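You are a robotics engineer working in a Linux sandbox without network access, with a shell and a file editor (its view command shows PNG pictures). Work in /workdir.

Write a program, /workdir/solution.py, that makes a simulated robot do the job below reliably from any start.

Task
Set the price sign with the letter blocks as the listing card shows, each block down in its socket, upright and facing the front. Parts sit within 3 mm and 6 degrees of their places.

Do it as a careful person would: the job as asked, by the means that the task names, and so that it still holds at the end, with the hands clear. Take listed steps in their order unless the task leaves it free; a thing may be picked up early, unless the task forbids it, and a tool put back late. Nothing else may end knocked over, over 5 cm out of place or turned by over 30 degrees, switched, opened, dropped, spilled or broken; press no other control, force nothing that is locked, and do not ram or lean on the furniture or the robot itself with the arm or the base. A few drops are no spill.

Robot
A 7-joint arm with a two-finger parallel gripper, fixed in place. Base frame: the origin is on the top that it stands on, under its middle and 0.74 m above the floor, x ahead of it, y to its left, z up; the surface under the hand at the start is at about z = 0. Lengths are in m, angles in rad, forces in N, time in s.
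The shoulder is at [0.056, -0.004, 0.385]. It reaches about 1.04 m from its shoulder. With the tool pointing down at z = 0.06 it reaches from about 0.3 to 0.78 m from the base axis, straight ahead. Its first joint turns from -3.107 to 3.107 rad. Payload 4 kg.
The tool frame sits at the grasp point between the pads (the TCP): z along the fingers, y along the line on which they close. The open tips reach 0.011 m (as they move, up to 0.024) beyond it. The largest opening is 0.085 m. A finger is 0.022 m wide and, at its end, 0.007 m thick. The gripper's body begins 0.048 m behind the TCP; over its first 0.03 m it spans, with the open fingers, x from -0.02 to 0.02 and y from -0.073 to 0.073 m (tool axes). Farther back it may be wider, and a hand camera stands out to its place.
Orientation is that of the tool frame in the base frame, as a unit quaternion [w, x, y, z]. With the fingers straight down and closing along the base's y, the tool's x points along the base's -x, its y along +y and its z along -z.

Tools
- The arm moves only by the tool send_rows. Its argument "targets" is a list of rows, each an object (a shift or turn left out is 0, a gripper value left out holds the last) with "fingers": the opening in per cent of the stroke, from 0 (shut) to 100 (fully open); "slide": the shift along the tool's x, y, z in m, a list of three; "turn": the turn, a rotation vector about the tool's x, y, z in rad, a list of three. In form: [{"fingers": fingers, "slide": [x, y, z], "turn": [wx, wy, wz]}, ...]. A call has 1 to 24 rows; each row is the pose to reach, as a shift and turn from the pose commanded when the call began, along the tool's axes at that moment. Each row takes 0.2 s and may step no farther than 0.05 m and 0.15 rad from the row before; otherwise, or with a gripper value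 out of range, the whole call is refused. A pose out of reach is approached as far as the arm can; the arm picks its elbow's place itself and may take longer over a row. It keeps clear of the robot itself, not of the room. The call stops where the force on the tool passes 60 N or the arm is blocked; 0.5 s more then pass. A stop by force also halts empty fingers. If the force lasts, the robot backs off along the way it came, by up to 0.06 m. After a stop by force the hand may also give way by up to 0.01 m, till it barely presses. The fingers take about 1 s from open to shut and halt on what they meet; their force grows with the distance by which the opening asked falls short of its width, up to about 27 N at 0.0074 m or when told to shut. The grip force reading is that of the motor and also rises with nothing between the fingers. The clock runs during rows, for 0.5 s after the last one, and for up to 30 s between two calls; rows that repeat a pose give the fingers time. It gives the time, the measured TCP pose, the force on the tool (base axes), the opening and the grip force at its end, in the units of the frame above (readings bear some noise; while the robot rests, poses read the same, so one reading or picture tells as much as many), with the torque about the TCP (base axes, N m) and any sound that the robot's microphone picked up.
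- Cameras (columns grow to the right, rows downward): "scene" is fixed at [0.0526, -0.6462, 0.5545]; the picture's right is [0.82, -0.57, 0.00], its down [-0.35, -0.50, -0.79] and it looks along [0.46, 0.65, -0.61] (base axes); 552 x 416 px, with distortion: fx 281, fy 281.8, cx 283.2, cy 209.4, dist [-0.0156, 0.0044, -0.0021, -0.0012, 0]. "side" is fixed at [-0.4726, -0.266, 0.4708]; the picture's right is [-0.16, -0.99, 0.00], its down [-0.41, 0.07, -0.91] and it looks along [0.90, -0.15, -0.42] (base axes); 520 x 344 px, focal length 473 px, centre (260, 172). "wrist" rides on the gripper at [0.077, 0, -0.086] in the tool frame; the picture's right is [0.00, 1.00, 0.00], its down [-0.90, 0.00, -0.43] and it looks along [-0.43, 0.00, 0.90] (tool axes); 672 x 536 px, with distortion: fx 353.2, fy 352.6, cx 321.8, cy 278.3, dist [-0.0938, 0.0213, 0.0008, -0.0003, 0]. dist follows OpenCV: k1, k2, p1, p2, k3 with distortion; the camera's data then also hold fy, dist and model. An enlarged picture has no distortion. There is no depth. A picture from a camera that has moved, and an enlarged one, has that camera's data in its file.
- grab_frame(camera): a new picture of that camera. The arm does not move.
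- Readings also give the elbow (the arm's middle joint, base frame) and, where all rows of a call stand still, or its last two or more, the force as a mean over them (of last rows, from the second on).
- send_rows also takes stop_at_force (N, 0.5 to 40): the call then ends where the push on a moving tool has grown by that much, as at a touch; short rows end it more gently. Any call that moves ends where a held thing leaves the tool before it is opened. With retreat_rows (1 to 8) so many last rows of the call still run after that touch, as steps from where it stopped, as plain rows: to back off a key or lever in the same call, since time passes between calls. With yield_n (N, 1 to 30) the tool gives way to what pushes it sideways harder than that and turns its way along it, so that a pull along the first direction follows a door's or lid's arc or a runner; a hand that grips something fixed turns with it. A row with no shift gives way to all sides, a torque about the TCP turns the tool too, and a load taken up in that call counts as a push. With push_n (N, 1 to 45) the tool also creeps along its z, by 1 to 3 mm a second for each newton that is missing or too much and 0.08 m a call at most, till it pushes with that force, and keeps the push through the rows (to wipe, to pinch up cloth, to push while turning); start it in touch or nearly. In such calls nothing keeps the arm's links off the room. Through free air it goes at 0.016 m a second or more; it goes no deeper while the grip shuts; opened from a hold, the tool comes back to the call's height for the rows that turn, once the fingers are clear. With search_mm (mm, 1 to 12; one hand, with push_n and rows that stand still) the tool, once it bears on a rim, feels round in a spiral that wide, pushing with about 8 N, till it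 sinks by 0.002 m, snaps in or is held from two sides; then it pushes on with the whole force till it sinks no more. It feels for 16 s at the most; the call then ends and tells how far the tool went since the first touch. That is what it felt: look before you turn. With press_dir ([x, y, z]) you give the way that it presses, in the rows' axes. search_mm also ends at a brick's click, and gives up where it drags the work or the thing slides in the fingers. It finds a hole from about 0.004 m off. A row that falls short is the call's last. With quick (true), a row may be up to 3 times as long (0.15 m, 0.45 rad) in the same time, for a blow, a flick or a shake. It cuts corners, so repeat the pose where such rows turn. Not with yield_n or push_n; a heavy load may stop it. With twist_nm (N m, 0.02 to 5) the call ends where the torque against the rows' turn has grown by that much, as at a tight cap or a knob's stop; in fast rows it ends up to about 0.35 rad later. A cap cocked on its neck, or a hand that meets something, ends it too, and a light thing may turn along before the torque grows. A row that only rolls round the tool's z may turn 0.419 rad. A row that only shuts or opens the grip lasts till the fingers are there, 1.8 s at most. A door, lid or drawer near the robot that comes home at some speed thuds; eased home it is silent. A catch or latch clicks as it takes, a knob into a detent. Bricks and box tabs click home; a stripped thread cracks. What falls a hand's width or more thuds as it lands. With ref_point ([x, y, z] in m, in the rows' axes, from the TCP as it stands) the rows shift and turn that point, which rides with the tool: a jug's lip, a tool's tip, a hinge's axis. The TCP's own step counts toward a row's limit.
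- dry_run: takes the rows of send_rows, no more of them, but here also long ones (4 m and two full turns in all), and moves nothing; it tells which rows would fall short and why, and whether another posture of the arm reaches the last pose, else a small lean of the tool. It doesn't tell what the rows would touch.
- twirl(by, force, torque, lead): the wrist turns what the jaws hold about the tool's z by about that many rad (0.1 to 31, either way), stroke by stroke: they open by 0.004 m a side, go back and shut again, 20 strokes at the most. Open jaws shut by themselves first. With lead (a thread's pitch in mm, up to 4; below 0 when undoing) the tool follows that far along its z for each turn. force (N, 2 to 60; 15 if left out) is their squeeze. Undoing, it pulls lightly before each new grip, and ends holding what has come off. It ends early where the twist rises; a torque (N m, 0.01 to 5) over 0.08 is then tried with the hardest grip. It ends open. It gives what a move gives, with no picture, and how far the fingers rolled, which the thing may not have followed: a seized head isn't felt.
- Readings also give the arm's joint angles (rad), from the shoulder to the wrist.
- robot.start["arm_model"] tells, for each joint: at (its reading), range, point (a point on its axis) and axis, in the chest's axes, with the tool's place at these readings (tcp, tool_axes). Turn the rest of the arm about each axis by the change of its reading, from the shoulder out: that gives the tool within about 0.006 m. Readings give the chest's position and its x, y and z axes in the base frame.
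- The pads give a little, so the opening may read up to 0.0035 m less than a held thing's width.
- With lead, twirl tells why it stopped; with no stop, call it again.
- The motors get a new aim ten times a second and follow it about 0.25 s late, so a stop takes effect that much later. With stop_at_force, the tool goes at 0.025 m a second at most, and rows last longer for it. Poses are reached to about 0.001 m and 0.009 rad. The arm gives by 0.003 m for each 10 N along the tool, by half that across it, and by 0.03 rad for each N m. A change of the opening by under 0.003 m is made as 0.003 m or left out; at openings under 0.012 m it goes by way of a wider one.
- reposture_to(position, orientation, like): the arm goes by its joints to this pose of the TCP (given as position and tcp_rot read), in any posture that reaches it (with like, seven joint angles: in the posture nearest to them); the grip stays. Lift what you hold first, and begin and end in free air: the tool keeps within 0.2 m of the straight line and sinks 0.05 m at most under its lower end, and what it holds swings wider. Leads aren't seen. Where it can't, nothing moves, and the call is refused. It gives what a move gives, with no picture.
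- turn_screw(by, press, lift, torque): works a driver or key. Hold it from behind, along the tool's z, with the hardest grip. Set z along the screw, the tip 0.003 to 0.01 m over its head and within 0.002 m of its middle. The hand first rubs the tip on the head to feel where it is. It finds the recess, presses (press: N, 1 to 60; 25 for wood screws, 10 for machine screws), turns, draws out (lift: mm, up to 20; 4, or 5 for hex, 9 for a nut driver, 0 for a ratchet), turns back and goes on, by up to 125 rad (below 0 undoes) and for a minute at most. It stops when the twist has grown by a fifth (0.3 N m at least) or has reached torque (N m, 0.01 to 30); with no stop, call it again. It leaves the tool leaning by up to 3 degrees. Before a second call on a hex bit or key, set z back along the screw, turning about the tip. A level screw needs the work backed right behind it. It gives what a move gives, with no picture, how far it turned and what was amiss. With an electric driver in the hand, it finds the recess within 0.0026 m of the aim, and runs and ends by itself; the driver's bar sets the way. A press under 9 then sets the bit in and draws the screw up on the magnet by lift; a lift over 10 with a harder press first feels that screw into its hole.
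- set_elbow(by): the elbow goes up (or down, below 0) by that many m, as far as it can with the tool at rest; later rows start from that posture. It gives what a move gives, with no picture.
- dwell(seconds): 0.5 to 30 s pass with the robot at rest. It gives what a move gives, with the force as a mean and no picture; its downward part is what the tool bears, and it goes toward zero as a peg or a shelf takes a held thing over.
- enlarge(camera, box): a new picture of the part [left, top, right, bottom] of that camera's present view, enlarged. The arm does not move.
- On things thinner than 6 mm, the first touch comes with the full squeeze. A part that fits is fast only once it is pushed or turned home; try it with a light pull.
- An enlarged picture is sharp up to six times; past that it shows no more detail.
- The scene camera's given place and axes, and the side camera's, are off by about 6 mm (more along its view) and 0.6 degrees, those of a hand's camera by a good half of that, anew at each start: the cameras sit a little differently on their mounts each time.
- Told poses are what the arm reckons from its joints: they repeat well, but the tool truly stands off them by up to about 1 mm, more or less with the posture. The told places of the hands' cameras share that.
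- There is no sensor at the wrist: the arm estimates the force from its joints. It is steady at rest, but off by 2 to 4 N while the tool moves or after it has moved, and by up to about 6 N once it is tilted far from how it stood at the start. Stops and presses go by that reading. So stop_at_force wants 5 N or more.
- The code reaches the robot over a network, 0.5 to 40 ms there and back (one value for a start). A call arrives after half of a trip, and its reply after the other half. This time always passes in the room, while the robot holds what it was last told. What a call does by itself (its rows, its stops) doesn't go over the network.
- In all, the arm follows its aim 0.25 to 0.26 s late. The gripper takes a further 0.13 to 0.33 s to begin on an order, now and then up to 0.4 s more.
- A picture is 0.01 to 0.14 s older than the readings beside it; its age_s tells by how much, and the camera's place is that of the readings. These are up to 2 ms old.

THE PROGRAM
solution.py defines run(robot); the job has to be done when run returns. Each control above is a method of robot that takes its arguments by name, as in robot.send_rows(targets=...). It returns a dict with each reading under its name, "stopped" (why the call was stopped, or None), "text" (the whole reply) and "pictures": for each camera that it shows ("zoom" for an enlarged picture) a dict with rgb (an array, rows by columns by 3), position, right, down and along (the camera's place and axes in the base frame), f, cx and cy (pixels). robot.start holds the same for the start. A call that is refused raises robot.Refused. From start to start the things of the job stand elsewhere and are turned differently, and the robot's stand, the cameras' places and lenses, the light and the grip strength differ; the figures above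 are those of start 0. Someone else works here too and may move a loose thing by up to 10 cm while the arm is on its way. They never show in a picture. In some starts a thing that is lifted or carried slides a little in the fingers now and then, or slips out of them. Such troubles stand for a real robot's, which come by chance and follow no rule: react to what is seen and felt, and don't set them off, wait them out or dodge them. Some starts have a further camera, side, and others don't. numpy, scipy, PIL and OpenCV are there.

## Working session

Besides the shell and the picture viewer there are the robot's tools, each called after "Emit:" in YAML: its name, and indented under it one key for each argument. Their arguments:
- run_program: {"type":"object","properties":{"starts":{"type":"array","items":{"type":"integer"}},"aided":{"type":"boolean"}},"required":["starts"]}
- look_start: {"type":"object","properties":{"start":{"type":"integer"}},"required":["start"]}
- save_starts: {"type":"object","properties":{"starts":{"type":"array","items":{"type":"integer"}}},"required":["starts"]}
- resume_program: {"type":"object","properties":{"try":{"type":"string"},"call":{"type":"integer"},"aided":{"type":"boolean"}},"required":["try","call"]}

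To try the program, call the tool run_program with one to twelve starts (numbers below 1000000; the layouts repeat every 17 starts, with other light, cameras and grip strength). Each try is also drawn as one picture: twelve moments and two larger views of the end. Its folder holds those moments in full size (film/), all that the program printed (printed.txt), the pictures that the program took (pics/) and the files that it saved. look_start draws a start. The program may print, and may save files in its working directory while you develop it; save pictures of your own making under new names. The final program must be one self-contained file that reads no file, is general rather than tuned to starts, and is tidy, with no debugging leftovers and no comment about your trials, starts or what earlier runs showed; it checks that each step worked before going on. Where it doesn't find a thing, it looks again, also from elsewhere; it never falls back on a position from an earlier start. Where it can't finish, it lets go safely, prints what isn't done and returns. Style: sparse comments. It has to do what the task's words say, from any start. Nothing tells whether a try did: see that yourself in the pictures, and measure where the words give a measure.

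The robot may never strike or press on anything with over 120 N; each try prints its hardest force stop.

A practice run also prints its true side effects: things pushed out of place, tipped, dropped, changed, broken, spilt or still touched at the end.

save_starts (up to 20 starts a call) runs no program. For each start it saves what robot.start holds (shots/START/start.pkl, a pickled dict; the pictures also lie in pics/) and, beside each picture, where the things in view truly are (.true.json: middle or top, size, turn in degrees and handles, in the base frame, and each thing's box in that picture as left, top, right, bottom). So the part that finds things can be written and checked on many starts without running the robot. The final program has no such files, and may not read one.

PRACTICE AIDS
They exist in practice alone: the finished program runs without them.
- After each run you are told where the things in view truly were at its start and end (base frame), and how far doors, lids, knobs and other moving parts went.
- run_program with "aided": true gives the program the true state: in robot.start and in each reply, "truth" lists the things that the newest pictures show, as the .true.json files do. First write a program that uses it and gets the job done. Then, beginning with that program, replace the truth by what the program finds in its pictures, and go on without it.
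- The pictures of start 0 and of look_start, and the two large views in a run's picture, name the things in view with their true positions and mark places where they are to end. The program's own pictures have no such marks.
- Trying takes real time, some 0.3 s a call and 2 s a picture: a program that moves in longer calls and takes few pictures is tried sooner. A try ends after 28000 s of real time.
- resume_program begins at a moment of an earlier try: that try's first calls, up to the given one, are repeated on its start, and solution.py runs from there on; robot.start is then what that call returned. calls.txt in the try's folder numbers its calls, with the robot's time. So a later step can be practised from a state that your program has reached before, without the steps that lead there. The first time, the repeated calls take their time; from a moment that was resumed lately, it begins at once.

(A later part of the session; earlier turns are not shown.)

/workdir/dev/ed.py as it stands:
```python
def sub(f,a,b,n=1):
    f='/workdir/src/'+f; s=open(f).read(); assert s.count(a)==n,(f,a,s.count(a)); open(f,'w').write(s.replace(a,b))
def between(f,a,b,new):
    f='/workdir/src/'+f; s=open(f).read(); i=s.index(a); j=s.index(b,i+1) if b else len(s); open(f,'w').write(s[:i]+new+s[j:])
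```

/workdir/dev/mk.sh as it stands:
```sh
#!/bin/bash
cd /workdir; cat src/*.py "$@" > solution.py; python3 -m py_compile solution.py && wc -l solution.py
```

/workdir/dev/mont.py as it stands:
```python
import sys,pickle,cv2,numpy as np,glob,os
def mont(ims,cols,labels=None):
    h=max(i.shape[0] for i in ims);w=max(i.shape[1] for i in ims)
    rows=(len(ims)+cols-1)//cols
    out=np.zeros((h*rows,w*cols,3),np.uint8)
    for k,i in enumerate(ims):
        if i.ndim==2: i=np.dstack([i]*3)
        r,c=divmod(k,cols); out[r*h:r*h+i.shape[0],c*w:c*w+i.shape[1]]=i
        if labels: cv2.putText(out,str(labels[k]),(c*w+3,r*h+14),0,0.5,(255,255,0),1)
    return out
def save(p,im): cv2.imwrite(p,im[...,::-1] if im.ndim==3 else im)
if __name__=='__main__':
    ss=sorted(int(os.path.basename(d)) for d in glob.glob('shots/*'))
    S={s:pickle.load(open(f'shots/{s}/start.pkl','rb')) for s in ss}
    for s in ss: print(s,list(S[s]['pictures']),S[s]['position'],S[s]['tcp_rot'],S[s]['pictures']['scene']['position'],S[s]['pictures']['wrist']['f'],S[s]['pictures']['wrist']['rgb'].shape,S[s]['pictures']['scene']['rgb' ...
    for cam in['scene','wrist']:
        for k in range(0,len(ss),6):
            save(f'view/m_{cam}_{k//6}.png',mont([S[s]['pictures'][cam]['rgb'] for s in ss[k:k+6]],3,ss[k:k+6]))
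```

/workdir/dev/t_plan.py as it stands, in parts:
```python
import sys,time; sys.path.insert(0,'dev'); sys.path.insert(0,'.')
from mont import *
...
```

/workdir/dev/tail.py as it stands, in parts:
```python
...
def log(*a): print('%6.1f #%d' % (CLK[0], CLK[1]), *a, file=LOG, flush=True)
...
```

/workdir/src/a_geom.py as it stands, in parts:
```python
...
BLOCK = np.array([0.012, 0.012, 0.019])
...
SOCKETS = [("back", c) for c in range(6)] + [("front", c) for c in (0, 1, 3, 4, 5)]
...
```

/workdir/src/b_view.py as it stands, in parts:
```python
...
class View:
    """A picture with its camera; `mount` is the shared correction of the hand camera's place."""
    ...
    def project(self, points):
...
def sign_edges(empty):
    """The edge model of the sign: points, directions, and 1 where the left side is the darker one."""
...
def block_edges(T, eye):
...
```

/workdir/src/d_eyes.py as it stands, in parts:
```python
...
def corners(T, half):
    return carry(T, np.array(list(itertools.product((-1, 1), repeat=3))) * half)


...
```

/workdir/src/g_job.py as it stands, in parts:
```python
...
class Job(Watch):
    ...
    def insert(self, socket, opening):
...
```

```bash
cd /workdir
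cut -c1-230 runs/008_start1/log.txt | grep -v "  hold d" | head -130
```

```text
  23.8 #13 find_sign -> ([484.7, -1.9, -0.0], np.float64(11.3), [5.6, 0.8, -3.5])
  31.6 #23 observe [239.1, 11.3, 48.0] gone [] new ?~(243,72,27)0.88 S~(181,79,27)0.99 E(167,-44,27)1.00 ?~(174,18,27)0.68 J(236,11,27)1.00 ?~(229,-51,27)0.71 ?~(297,4,27)0.71 $~(290,-58,27)1.00 K(304,65,27)1.00
  37.0 #26   sign True [0.1, 1.5, -0.0] 0.9
  37.0 #26 observe [715.7, 19.1, 48.0] gone [] new X(778,21,27)1.00 1(778,83,27)0.99 A(654,22,27)1.00 ?~(777,-41,27)0.58 ?~(654,84,27)0.72 ?~(716,22,27)0.78 C(716,84,27)1.00 8~(653,-40,27)1.00 T(715,-40,27)1.00 ?~(717,60,27)0.00
  37.0 #27 pick E direct c1.69 tilt 30>30 roll 6>76 w24
  66.1 #42 STOP stopped in row 4: the force on the tool changed by as much as was asked; the commanded pose now lies on the row's line, as far along as the tool got F [-0.1, 2.3, 0.8] [520.0, 56.6, 92.8]
  84.6 #44 STUCK step the arm stopped on its way (fell short)
  85.7 #45 put_aside 
  90.1 #48 free_spot -> [516.6, -168.4, -0.0]
 100.2 #52 STOP stopped in row 7: the force on the tool changed by as much as was asked; the commanded pose now lies on the row's line, as far along as the tool got F [0.3, -2.0, 2.4] [534.7, -180.5, 48.7]
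 100.2 #52 release off [1.1, -0.6, -0.4]
 102.6 #55   sign True [-0.8, -2.0, -0.0] 8.7
 102.6 #55 examine ('$', [290.1, -58.1, 27.0])
 109.5 #58 observe [290.1, -58.1, 27.0] gone [] new ?~(275,5,27)0.00 ?~(256,-40,27)0.00
 109.5 #58 examine -> ('$', np.True_)
 109.5 #59 pick $ direct c0.64 tilt 7>8 roll 4>101 w24
 117.5 #61 observe [290.5, -58.1, 27.0] gone [('?', [274.6, 4.7, 27.0]), ('?', [256.3, -39.5, 27.0])] new ?~(236,-28,27)0.00 ?~(255,-54,27)0.00
 129.3 #68   sign True [-2.3, 1.7, -0.0] 7.7
 137.3 #73 STOP stopped in row 9: the force on the tool changed by as much as was asked; the commanded pose now lies on the row's line, as far along as the tool got F [0.1, 0.4, 2.4] [501.7, -30.0, 56.2]
 137.3 #73 release off [-0.2, 0.3, 0.5]
 140.2 #77 pick J direct c2.17 tilt 30>30 roll 44>72 w24
 146.2 #79 observe [235.8, 10.7, 27.0] gone [('?', [235.5, -27.7, 27.0]), ('?', [255.2, -53.7, 27.0])] new ?~(212,21,27)0.00 ?~(236,35,27)0.00
 146.2 #79 STUCK step something is in the fingers' way
 146.2 #79 examine ('S', [181.5, 79.1, 27.0])
 157.8 #83 observe [181.5, 79.1, 27.0] gone [('?', [212.2, 20.7, 27.0]), ('?', [236.0, 34.6, 27.0])] new 
 157.8 #83 examine -> ('S', np.True_)
 157.8 #84 pick J direct c1.04 tilt 23>22 roll -4>7 w24
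 165.0 #86 observe [235.0, 11.1, 27.0] gone [] new ?~(189,40,27)0.00 ?~(183,-7,27)0.00
 181.9 #98 STOP stopped in row 9: the force on the tool changed by as much as was asked; the commanded pose now lies on the row's line, as far along as the tool got F [-1.4, -2.0, 1.4] [406.9, 16.0, 76.2]
 181.9 #98 release off [-0.1, -0.5, 0.7]
 184.8 #101 observe [400.0, 15.1, 51.0] gone [] new ?~(436,22,63)0.00 ?~(379,34,63)0.00
 184.8 #102 pick S direct c1.74 tilt 30>30 roll 22>84 w24
 191.2 #104 observe [180.9, 78.3, 27.0] gone [('?', [188.6, 40.2, 27.0]), ('?', [183.1, -6.7, 27.0])] new 
 211.2 #116 STOP stopped in row 9: the force on the tool changed by as much as was asked; the commanded pose now lies on the row's line, as far along as the tool got F [-0.9, 2.7, 1.5] [442.1, -34.9, 57.7]
 211.2 #116 release off [0.4, 0.2, 0.3]
 214.0 #119 observe [443.9, -44.9, 29.0] gone [('?', [435.9, 22.9, 63.0])] new ?~(492,-9,41)0.63
 214.0 #120 pick K direct c0.75 tilt 7>8 roll 61>92 w24
 219.9 #122 observe [304.4, 64.8, 27.0] gone [('?', [378.8, 35.0, 63.0])] new ?~(299,28,27)0.00
 236.2 #134 STOP stopped in row 4: the force on the tool changed by as much as was asked; the commanded pose now lies on the row's line, as far along as the tool got F [-2.4, 0.2, 4.3] [487.8, 35.7, 90.3]
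 238.6 #135 STOP stopped in row 3: it sank and bears again, or is held from two sides; the commanded pose is now the measured one F [-1.3, 0.1, 2.6] [487.9, 35.4, 79.3]
 238.6 #135 release off [0.3, -0.3, 0.5]
 241.5 #138 observe [487.7, 34.2, 51.0] gone [('?', [491.6, -8.6, 41.0])] new 
 241.5 #139 pick 1 direct c1.79 tilt 8>7 roll -95>14 w24
 251.3 #142 observe [778.3, 83.3, 27.0] gone [('?', [716.9, 60.2, 27.0])] new ?~(779,45,27)0.00
 271.0 #154 STOP stopped in row 9: the force on the tool changed by as much as was asked; the commanded pose now lies on the row's line, as far along as the tool got F [-0.8, 0.4, 1.3] [533.6, -24.6, 58.4]
 271.0 #154 release off [0.6, 0.2, 1.0]
 273.9 #157 examine ('8', [653.3, -39.6, 27.0])
 278.5 #160 observe [653.3, -39.6, 27.0] gone [] new ?~(715,-2,27)0.00
 278.5 #160 examine -> ('8', np.True_)
 278.5 #161 pick T direct c0.44 tilt 0>0 roll -87>-84 w24
 284.3 #163 observe [715.4, -40.5, 27.0] gone [('?', [715.2, -1.6, 27.0])] new ?~(717,-2,27)0.00 ?~(692,17,27)0.00
 294.6 #170   sign True [-0.4, -1.2, 0.0] -1.3
 301.6 #175 release off [0.1, 0.4, -0.5]
 304.7 #179 pick 8 direct c0.34 tilt 0>0 roll 3>14 w24
 309.8 #181 observe [653.8, -39.3, 27.0] gone [('?', [717.0, -1.6, 27.0]), ('?', [692.3, 16.8, 27.0])] new ?~_(622,-25,20)0.00 ?~_(646,-8,20)0.00
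 309.8 #181 STUCK step something is in the fingers' way
 309.8 #182 pick 8 direct c1.01 tilt 0>0 roll 2>14 w24
 313.9 #184 observe [653.4, -40.1, 27.0] gone [('?', [622.5, -24.8, 20.0]), ('?', [645.9, -7.9, 20.0])] new ?~_(645,-7,20)0.00
 330.8 #196 STOP stopped in row 5: the force on the tool changed by as much as was asked; the commanded pose now lies on the row's line, as far along as the tool got F [1.2, -1.3, 1.3] [560.9, -19.0, 73.9]
 348.5 #197 release off [-2.5, 6.1, 0.1]
 351.8 #200   sign False [0.0, 0.0, 0.0] 0.0
 351.8 #200 find_sign_again 
 355.2 #204 find_sign_again -> ([477.2, 1.5, 0.0], np.float64(13.5))
 355.2 #204 STUCK step the sign has been moved
 355.2 #205 pick A direct c0.67 tilt 0>0 roll -4>10 w24
 359.0 #207 observe [653.9, 22.2, 27.0] gone [('?', [645.3, -7.2, 20.0])] new ?~_(646,55,20)0.00
 361.5 #208 STUCK step the arm stopped on its way (fell short)
 362.9 #210 pick A direct c0.67 tilt 0>0 roll -4>10 w24
 373.2 #217 STOP stopped in row 7: the held thing left the tool; the commanded pose is now the measured one F [-1.7, -0.3, 1.2] [654.4, 21.9, 138.9]
 373.2 #217 STUCK step the arm stopped on its way (stopped in row 7: the held thing left the tool; the commanded pose is now the measured one)
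 374.5 #218 search A
 376.4 #221 observe [654.4, 21.9, 48.0] gone [('?', [778.5, 45.5, 27.0]), ('?', [645.5, 54.6, 20.0])] new A(656,21,27)1.00 ?~_(686,97,20)0.00 ?~(609,15,27)0.00
 376.4 #221 search -> True
 376.4 #222 pick X direct c0.68 tilt 8>8 roll -3>24 w24
 392.6 #231   sign True [0.1, -1.9, 0.0] -1.4
 400.1 #236 STOP stopped in row 8: the force on the tool changed by as much as was asked; the commanded pose now lies on the row's line, as far along as the tool got F [-2.1, 0.0, 2.3] [409.3, -50.6, 54.7]
 400.1 #236 release off [-0.0, -0.1, 0.4]
 402.8 #240 pick A direct c0.00 tilt 0>0 roll -5>10 w24
 406.3 #242 observe [655.7, 21.1, 27.0] gone [('?', [685.6, 96.9, 20.0]), ('?', [608.7, 15.1, 27.0])] new ?~_(646,54,20)0.00
 406.3 #242 STUCK step something is in the fingers' way
 406.3 #243 pick A direct c0.67 tilt 0>0 roll -5>10 w24
 409.4 #245 observe [655.9, 21.6, 27.0] gone [] new ?~(692,20,27)0.00
 426.7 #257 STOP stopped in row 9: the force on the tool changed by as much as was asked; the commanded pose now lies on the row's line, as far along as the tool got F [-1.8, -0.8, 2.7] [423.8, 24.1, 86.0]
 426.7 #257 release off [-0.0, 0.3, 0.7]
 429.6 #261 pick C direct c0.30 tilt 0>0 roll -98>9 w24
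 434.0 #263 observe [716.1, 83.4, 27.0] gone [('?', [645.7, 54.0, 20.0])] new 
 452.2 #275 release off [0.4, 0.1, -2.7]
 455.3 #279 pick E direct c0.33 tilt 0>0 roll -103>8 w24
 478.6 #294 STOP stopped in row 5: the force on the tool changed by as much as was asked; the commanded pose now lies on the row's line, as far along as the tool got F [-1.4, 0.5, 0.9] [512.7, 45.0, 87.9]
 491.2 #295 STOP stopped in row 3: it sank and bears again, or is held from two sides; the commanded pose is now the measured one F [-0.8, -0.6, 2.9] [514.1, 39.7, 77.2]
 491.2 #295 release off [0.5, -5.5, -0.9]
 494.1 #298 observe [512.2, 45.4, 51.0] gone [('K', [483.6, 38.0, 51.0]), ('1', [528.0, -20.2, 29.0]), ('T', [542.2, 51.6, 51.0]), ('C', [453.5, 31.5, 51.0]), ('E', [512.2, 45.4, 51.0])] new ?~_(541,45,56)0.58 ?~_(482,33,56)0.29
 494.1 #298 search C
 496.5 #301   sign False [0.0, 0.0, 0.0] 0.0
 496.5 #301 find_sign_again 
 502.8 #308 find_sign_again -> ([481.7, -2.8, 0.0], np.float64(11.4))
 502.8 #308 STUCK step the sign has been moved
 502.8 #308 search C
 505.5 #311   sign True [-1.4, 0.3, 0.0] 0.0
 505.5 #311 observe [453.4, 30.9, 48.0] gone [('?', [298.5, 27.8, 27.0]), ('?', [546.3, 37.8, 56.0]), ('?', [487.5, 28.2, 56.0])] new 1(531,-28,29)1.00 E(518,40,51)1.00 K(489,33,51)1.00 T(548,45,51)1.00 C(459,28,51)1.00
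 505.5 #311 examine ('?', [691.9, 20.2, 27.0])
 509.2 #314 observe [691.9, 20.2, 27.0] gone [('?', [691.9, 20.2, 27.0])] new 
 509.2 #314 examine -> ('?', False)
 515.2 #320   sign True [-1.2, -0.4, 0.0] -1.9
 519.5 #323   sign True [1.6, -0.3, 0.0] 3.2
 519.5 #323 observe [332.7, -73.5, 48.0] gone [] new ?~(350,45,19)0.00
 519.5 #323 examine ('?', [350.5, 45.1, 19.0])
 523.8 #326 observe [350.5, 45.1, 19.0] gone [('?', [350.5, 45.1, 19.0])] new 
 523.8 #326 examine -> ('?', False)
 527.2 #329 observe [301.2, 83.3, 48.0] gone [] new ?~(223,92,27)0.00
 527.2 #329 examine ('?', [222.7, 91.7, 27.0])
 531.9 #332 observe [222.7, 91.7, 27.0] gone [('?', [222.7, 91.7, 27.0])] new 
 531.9 #332 examine -> ('?', False)
 536.4 #335   sign True [-0.7, 1.9, 0.0] -2.5
 536.4 #335 observe [646.4, -10.4, 48.0] gone [] new ?~(609,5,27)0.00 ?~_(607,-27,12)0.00
 536.4 #335 examine ('?', [608.7, 5.1, 27.0])
 540.1 #338 observe [608.7, 5.1, 27.0] gone [('?', [608.7, 5.1, 27.0]), ('?', [606.9, -26.6, 12.0])] new 
 540.1 #338 examine -> ('?', False)
 540.1 #338 examine ('?', [606.9, -26.6, 12.0])
 540.1 #338 examine -> ('?', False)
 543.8 #341 observe [614.9, 146.4, 48.0] gone [] new ?~_(680,218,12)0.40 ?~_(570,228,12)0.64 ?~_(610,226,12)0.00
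 543.8 #341 examine ('?', [610.2, 226.5, 12.0])
 548.4 #344 observe [610.2, 226.5, 12.0] gone [('?', [680.2, 217.7, 12.0]), ('?', [570.0, 227.6, 12.0]), ('?', [610.2, 226.5, 12.0])] new 
 548.4 #344 examine -> ('?', False)
 569.9 #360 observe [144.3, 51.8, 48.0] gone [] new ?~_(132,43,12)0.00
 569.9 #360 examine ('?', [131.6, 43.2, 12.0])
 573.5 #363 observe [131.6, 43.2, 12.0] gone [('?', [131.6, 43.2, 12.0])] new 
 573.5 #363 examine -> ('?', False)
 577.9 #366 observe [803.3, 21.1, 48.0] gone [] new ?~(800,-50,27)0.00
 577.9 #366 examine ('?', [800.3, -49.9, 27.0])
```

View /workdir/runs/008_start1/film.png

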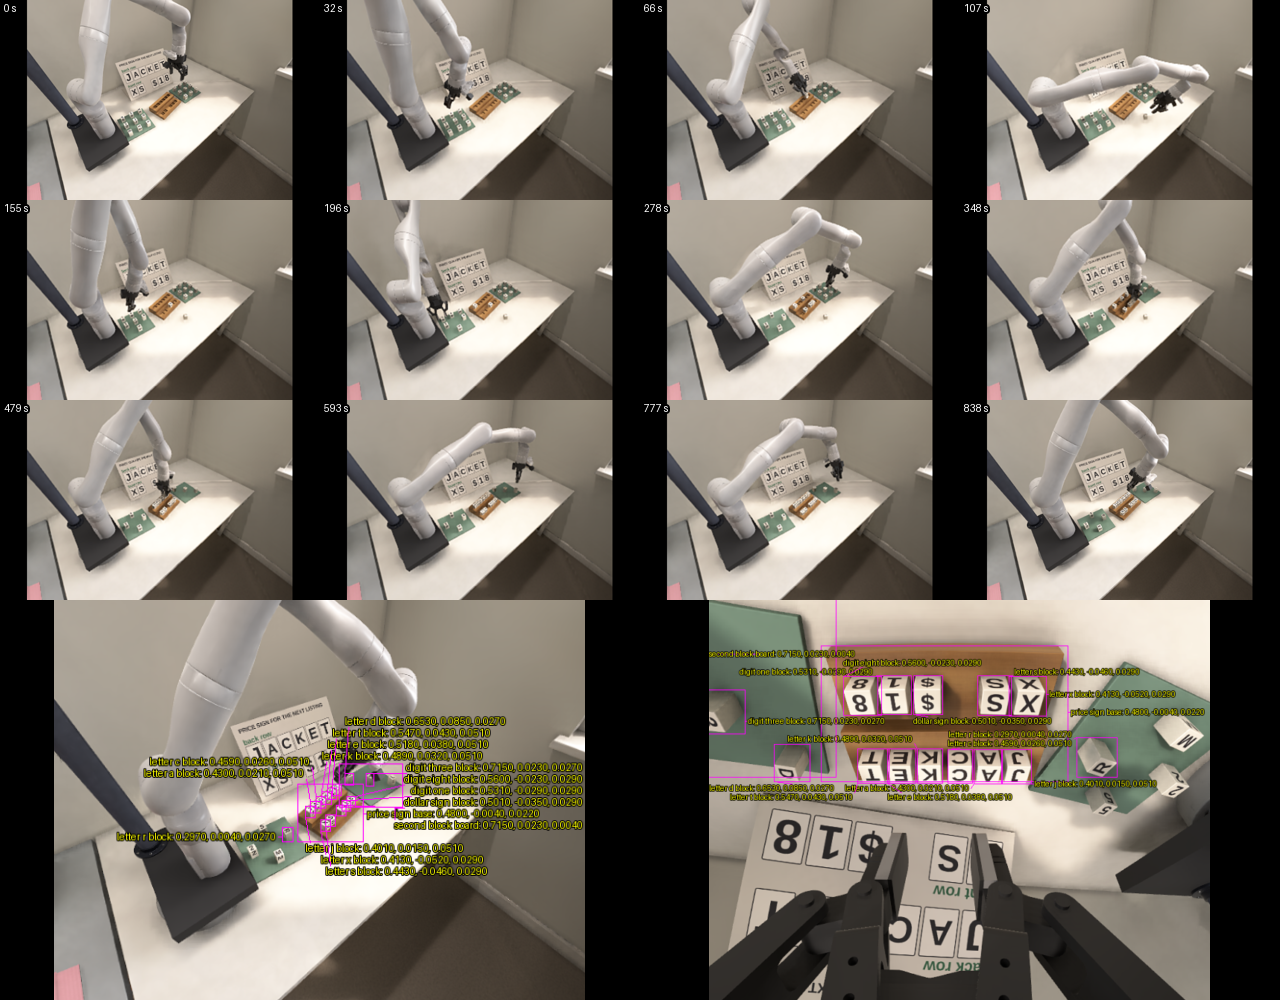

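```bash
cd /workdir; grep -E "hold d|pick|release|STOP" runs/008_start1/log.txt | sed 's/stopped in row//; s/the force on the tool changed by as much.*got/touch/; s/; the commanded pose is now the measured one//' | cut -c1-150 | head -75; tail -12 runs/008_start1/log.txt | cut -c1-200
cat > dev/ov.py <<'EOF'
import sys,time; sys.path.insert(0,'dev'); sys.path.insert(0,'.')
from mont import *
import os; os.chdir('/tmp'); from solution import *; os.chdir('/workdir')
def load(f):
    d=pickle.load(open(f,'rb')); return d,View(d['pic'],d['mount'],d['hand'])
def draw(im,v,T,c):
    try: P=block_edges(T,v.eye)[0]
    except Exception: return
    for p in v.project(P): cv2.circle(im,tuple(np.round(p).astype(int)),1,c,-1)
if __name__=='__main__':
    ims=[]
    for f in sys.argv[2:]:
        d,v=load(f); im=v.picture['rgb'].copy()
        for T in d['blocks']: draw(im,v,T,(255,0,0))
        if 'found' in d: draw(im,v,d['tool']@d['held'],(0,0,255)); draw(im,v,d['tool']@d['found'],(0,255,0))
        for p in v.project(sign_edges(SOCKETS)(d['sign'],v.eye)[0]): cv2.circle(im,tuple(np.round(p).astype(int)),1,(0,255,255),-1)
        ims.append(im)
    save('view/m.png',mont(ims,int(sys.argv[1]),[os.path.basename(f) for f in sys.argv[2:]]))
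EOF
sed -i "s#sys.path.insert(0,'dev'); sys.path.insert(0,'.')#sys.path.insert(0,'/workdir/dev'); sys.path.insert(0,'/workdir')#" dev/ov.py
r=runs/008_start1; ls $r/*hold*; python3 dev/ov.py 3 $r/061_obs.pkl $r/079_obs.pkl $r/181_obs.pkl $r/101_obs.pkl $r/221_obs.pkl $r/298_obs.pkl
```

```text
  37.0 #27 pick E direct c1.69 tilt 30>30 roll 6>76 w24
  59.7 #37   hold d [0.7, 0.0, 3.7] rot [-0.1, 158.1, 1.8]  ('err', [-1.0, 0.7, 0.8], 0)
  63.1 #40   hold d [-0.0, -0.5, -0.2] rot [-0.0, 0.0, 2.5]  ('err', [-0.5, -0.5, 0.7], 9)
  66.1 #42 STOP  4: touch F [-0.1, 2.3, 0.8] [520.0, 56.6, 92.8]
  94.0 #50   hold d [-1.2, 0.1, 3.6] rot [-0.0, -0.0, 2.5]  ('err', [-1.7, -0.5, 3.3], 10)
 100.2 #52 STOP  7: touch F [0.3, -2.0, 2.4] [534.7, -180.5, 48.7]
 100.2 #52 release off [1.1, -0.6, -0.4]
 109.5 #59 pick $ direct c0.64 tilt 7>8 roll 4>101 w24
 129.3 #68   hold d [0.6, 0.0, -0.4] rot [0.0, 0.0, -1.8]  ('err', [-0.5, 0.3, -0.2], 0)
 133.3 #71   hold d [-0.7, 0.0, 0.1] rot [0.0, 0.0, -0.1]  ('err', [-0.7, 0.2, 0.3], 0)
 137.3 #73 STOP  9: touch F [0.1, 0.4, 2.4] [501.7, -30.0, 56.2]
 137.3 #73 release off [-0.2, 0.3, 0.5]
 140.2 #77 pick J direct c2.17 tilt 30>30 roll 44>72 w24
 157.8 #84 pick J direct c1.04 tilt 23>22 roll -4>7 w24
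 175.1 #93   hold d [-1.2, 0.2, 0.6] rot [-0.0, -0.0, 0.0]  ('err', [-0.5, 0.5, -0.1], 0)
 178.0 #96   hold d [0.4, -0.2, -0.7] rot [0.0, 0.0, -0.8]  ('err', [-0.0, 0.8, -0.9], 0)
 181.9 #98 STOP  9: touch F [-1.4, -2.0, 1.4] [406.9, 16.0, 76.2]
 181.9 #98 release off [-0.1, -0.5, 0.7]
 184.8 #102 pick S direct c1.74 tilt 30>30 roll 22>84 w24
 203.3 #111   hold d [-0.2, 0.0, 0.1] rot [0.0, -0.0, -1.7]  ('err', [-0.2, 0.4, 0.1], 0)
 207.4 #114   hold d [-0.4, 0.2, 0.3] rot [0.0, 0.0, -1.3]  ('err', [-0.3, 0.3, 0.4], 0)
 211.2 #116 STOP  9: touch F [-0.9, 2.7, 1.5] [442.1, -34.9, 57.7]
 211.2 #116 release off [0.4, 0.2, 0.3]
 214.0 #120 pick K direct c0.75 tilt 7>8 roll 61>92 w24
 230.3 #129   hold d [0.7, -0.4, 2.5] rot [-0.0, 0.0, -0.4]  ('err', [-0.8, -0.1, 0.1], 1)
 233.2 #132   hold d [-0.0, 0.5, -0.5] rot [0.0, 0.0, -1.4]  ('err', [-0.1, 0.0, -0.8], 1)
 236.2 #134 STOP  4: touch F [-2.4, 0.2, 4.3] [487.8, 35.7, 90.3]
 238.6 #135 STOP  3: it sank and bears again, or is held from two sides F [-1.3, 0.1, 2.6] [487.9, 35.4, 79.3]
 238.6 #135 release off [0.3, -0.3, 0.5]
 241.5 #139 pick 1 direct c1.79 tilt 8>7 roll -95>14 w24
 263.2 #149   hold d [0.4, -0.2, 2.1] rot [-0.0, 0.0, 0.8]  ('err', [0.3, 0.1, -0.4], 1)
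 267.2 #152   hold d [0.6, 0.3, -0.2] rot [-0.0, 0.0, 0.5]  ('err', [0.5, 0.7, -0.6], 1)
 271.0 #154 STOP  9: touch F [-0.8, 0.4, 1.3] [533.6, -24.6, 58.4]
 271.0 #154 release off [0.6, 0.2, 1.0]
 278.5 #161 pick T direct c0.44 tilt 0>0 roll -87>-84 w24
 294.6 #170   hold d [0.5, -0.2, 1.8] rot [0.0, -92.2, 0.1]  ('err', [1.2, 0.2, 2.4], 0)
 297.7 #173   hold d [0.8, 0.2, -0.7] rot [0.0, 0.0, -0.1]  ('err', [1.7, -0.0, 1.5], 5)
 301.6 #175 release off [0.1, 0.4, -0.5]
 304.7 #179 pick 8 direct c0.34 tilt 0>0 roll 3>14 w24
 309.8 #182 pick 8 direct c1.01 tilt 0>0 roll 2>14 w24
 323.7 #191   hold d [0.2, 0.3, 0.1] rot [-0.0, -0.0, -0.6]  ('err', [0.1, 0.3, -0.3], 0)
 327.6 #194   hold d [0.2, 0.2, -0.1] rot [-0.0, 0.0, -0.6]  ('err', [0.3, 0.7, -0.8], 0)
 330.8 #196 STOP  5: touch F [1.2, -1.3, 1.3] [560.9, -19.0, 73.9]
 348.5 #197 release off [-2.5, 6.1, 0.1]
 355.2 #205 pick A direct c0.67 tilt 0>0 roll -4>10 w24
 362.9 #210 pick A direct c0.67 tilt 0>0 roll -4>10 w24
 373.2 #217 STOP  7: the held thing left the tool F [-1.7, -0.3, 1.2] [654.4, 21.9, 138.9]
 376.4 #222 pick X direct c0.68 tilt 8>8 roll -3>24 w24
 392.6 #231   hold d [0.2, 0.3, -0.3] rot [-0.0, 0.0, -0.1]  ('err', [-0.2, 1.0, -0.4], 0)
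 396.3 #234   hold d [0.1, -0.2, -0.1] rot [-0.0, -0.0, 0.5]  ('err', [0.6, 0.6, -0.4], 0)
 400.1 #236 STOP  8: touch F [-2.1, 0.0, 2.3] [409.3, -50.6, 54.7]
 400.1 #236 release off [-0.0, -0.1, 0.4]
 402.8 #240 pick A direct c0.00 tilt 0>0 roll -5>10 w24
 406.3 #243 pick A direct c0.67 tilt 0>0 roll -5>10 w24
 419.8 #252   hold d [0.0, 0.3, 1.2] rot [-0.0, -0.0, -0.5]  ('err', [-0.2, 0.9, 0.9], 0)
 422.8 #255   hold d [1.0, -0.1, -1.6] rot [0.0, -0.0, 0.1]  ('err', [0.2, 0.8, -0.3], 0)
 426.7 #257 STOP  9: touch F [-1.8, -0.8, 2.7] [423.8, 24.1, 86.0]
 426.7 #257 release off [-0.0, 0.3, 0.7]
 429.6 #261 pick C direct c0.30 tilt 0>0 roll -98>9 w24
 445.5 #270   hold d [-0.0, 0.1, 0.0] rot [0.0, -0.0, 0.1]  ('err', [-0.4, 0.7, -0.3], 1)
 448.4 #273   hold d [-0.1, -0.0, 3.4] rot [-0.1, 73.9, 3.0]  ('err', [0.2, 0.0, 3.9], 1)
 452.2 #275 release off [0.4, 0.1, -2.7]
 455.3 #279 pick E direct c0.33 tilt 0>0 roll -103>8 w24
 472.8 #289   hold d [0.1, 0.0, 0.1] rot [-0.0, -0.0, -0.1]  ('err', [0.4, 1.0, 0.2], 0)
 475.7 #292   hold d [-2.4, -0.4, 1.4] rot [0.0, -75.9, 0.7]  ('err', [-2.2, 0.2, 1.7], 0)
 478.6 #294 STOP  5: touch F [-1.4, 0.5, 0.9] [512.7, 45.0, 87.9]
 491.2 #295 STOP  3: it sank and bears again, or is held from two sides F [-0.8, -0.6, 2.9] [514.1, 39.7, 77.2]
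 491.2 #295 release off [0.5, -5.5, -0.9]
 806.0 #530 pick C direct c0.00 tilt 0>0 roll 8>7 w24
 810.6 #533 pick E direct c0.00 tilt 0>0 roll 7>6 w24
 820.1 #542   hold d [-0.7, 0.2, 4.4] rot [-0.0, -0.0, -0.3]  ('err', [0.5, 0.6, 1.1], 1)
 823.1 #545   hold d [0.1, -0.4, -0.4] rot [-0.0, -0.0, 0.2]  ('err', [0.2, 0.7, -0.4], 1)
 826.1 #547 STOP  5: touch F [0.0, -0.6, 1.2] [519.9, 36.6, 92.2]
 830.4 #548 STOP  3: it sank and bears again, or is held from two sides F [-2.5, -0.5, 1.8] [519.4, 37.8, 80.5]
 830.4 #548 release off [-0.0, 0.3, -0.1]
 810.6 #532 observe [459.8, 24.2, 51.0] gone [('C', [459.5, 24.4, 51.0])] new C(459,28,51)1.00
 810.6 #532 STUCK step the block is no longer where it was
 810.6 #533 pick E direct c0.00 tilt 0>0 roll 7>6 w24
 820.1 #542   hold d [-0.7, 0.2, 4.4] rot [-0.0, -0.0, -0.3]  ('err', [0.5, 0.6, 1.1], 1)
 820.1 #542   sign True [0.3, -2.2, 0.0] -12.0
 823.1 #545   hold d [0.1, -0.4, -0.4] rot [-0.0, -0.0, 0.2]  ('err', [0.2, 0.7, -0.4], 1)
 826.1 #547 STOP stopped in row 5: the force on the tool changed by as much as was asked; the commanded pose now lies on the row's line, as far along as the tool got F [0.0, -0.6, 1.2] [519.9, 36.6, 9
 830.4 #548 STOP stopped in row 3: it sank and bears again, or is held from two sides; the commanded pose is now the measured one F [-2.5, -0.5, 1.8] [519.4, 37.8, 80.5]
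 830.4 #548 release off [-0.0, 0.3, -0.1]
 833.5 #551 inspect 
 838.0 #554 observe [480.6, -4.1, 0.0] gone [] new ?~(465,-5,63)0.54
 838.0 #554 END real 621
runs/008_start1/037_hold.pkl
runs/008_start1/050_hold.pkl
runs/008_start1/129_hold.pkl
runs/008_start1/149_hold.pkl
runs/008_start1/170_hold.pkl
runs/008_start1/273_hold.pkl
runs/008_start1/292_hold.pkl
runs/008_start1/542_hold.pkl
```

View /workdir/view/m.png

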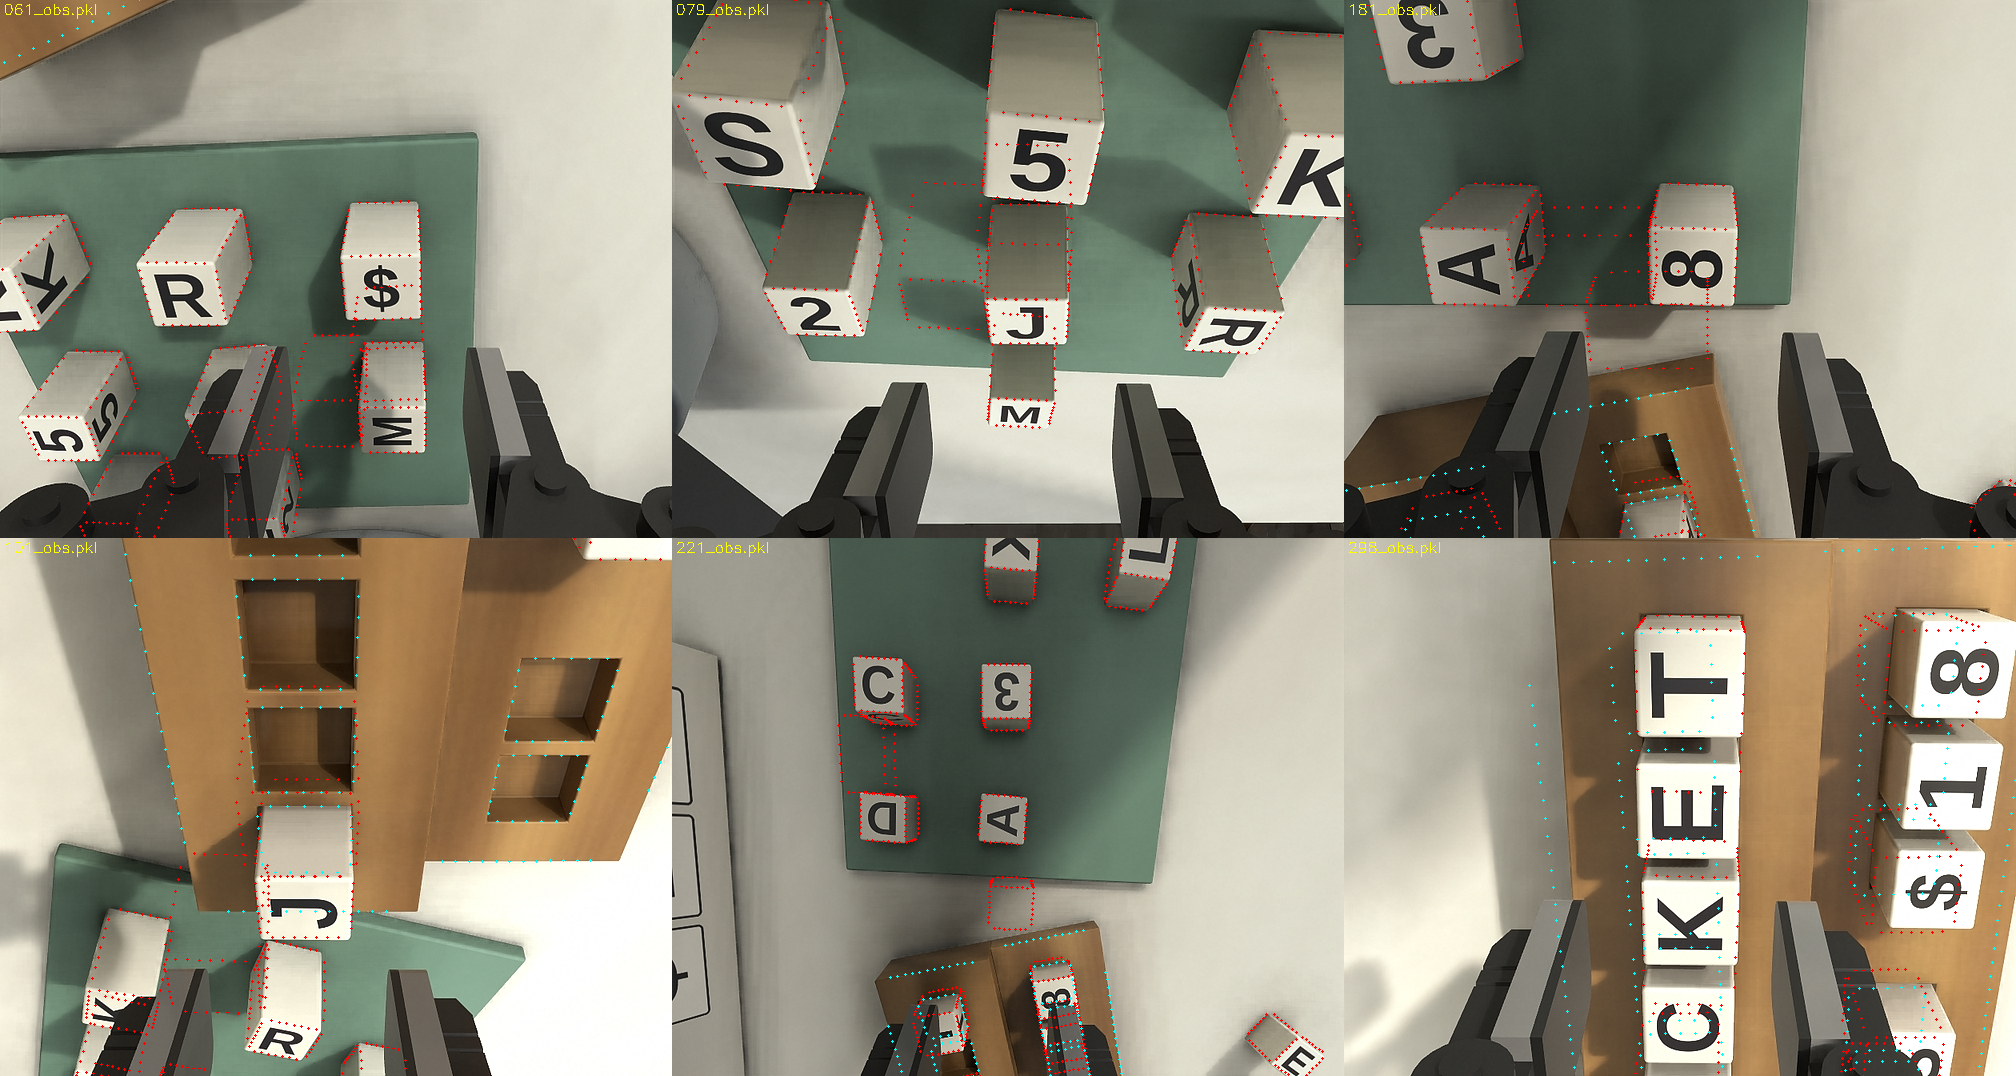

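```bash
cd /workdir; cat > dev/ovh.py <<'EOF'
import sys; sys.path.insert(0,'/workdir/dev')
from ov import *
ims=[]
for f in sys.argv[2:]:
    d,v=load(f); T=d['tool']@d['held']; at=v.project(corners(T,BLOCK+0.006)); lo=np.maximum(at.min(0),0).astype(int); hi=at.max(0).astype(int)
    k=460/(hi-lo).max(); im=cv2.resize(v.picture['rgb'][lo[1]:hi[1],lo[0]:hi[0]],None,fx=k,fy=k,interpolation=cv2.INTER_CUBIC)
    for X,c in ((T,(0,0,255)),(d['tool']@d['found'],(0,255,0))):
        for p in v.project(block_edges(X,v.eye)[0]): cv2.circle(im,tuple(np.round((p-lo+.5)*k).astype(int)),2,c,-1)
    ims.append(im)
save('view/m.png',mont(ims,int(sys.argv[1]),[os.path.basename(f) for f in sys.argv[2:]]))
EOF
python3 dev/ovh.py 4 runs/008_start1/*hold.pkl
```

```text
(no output)
```

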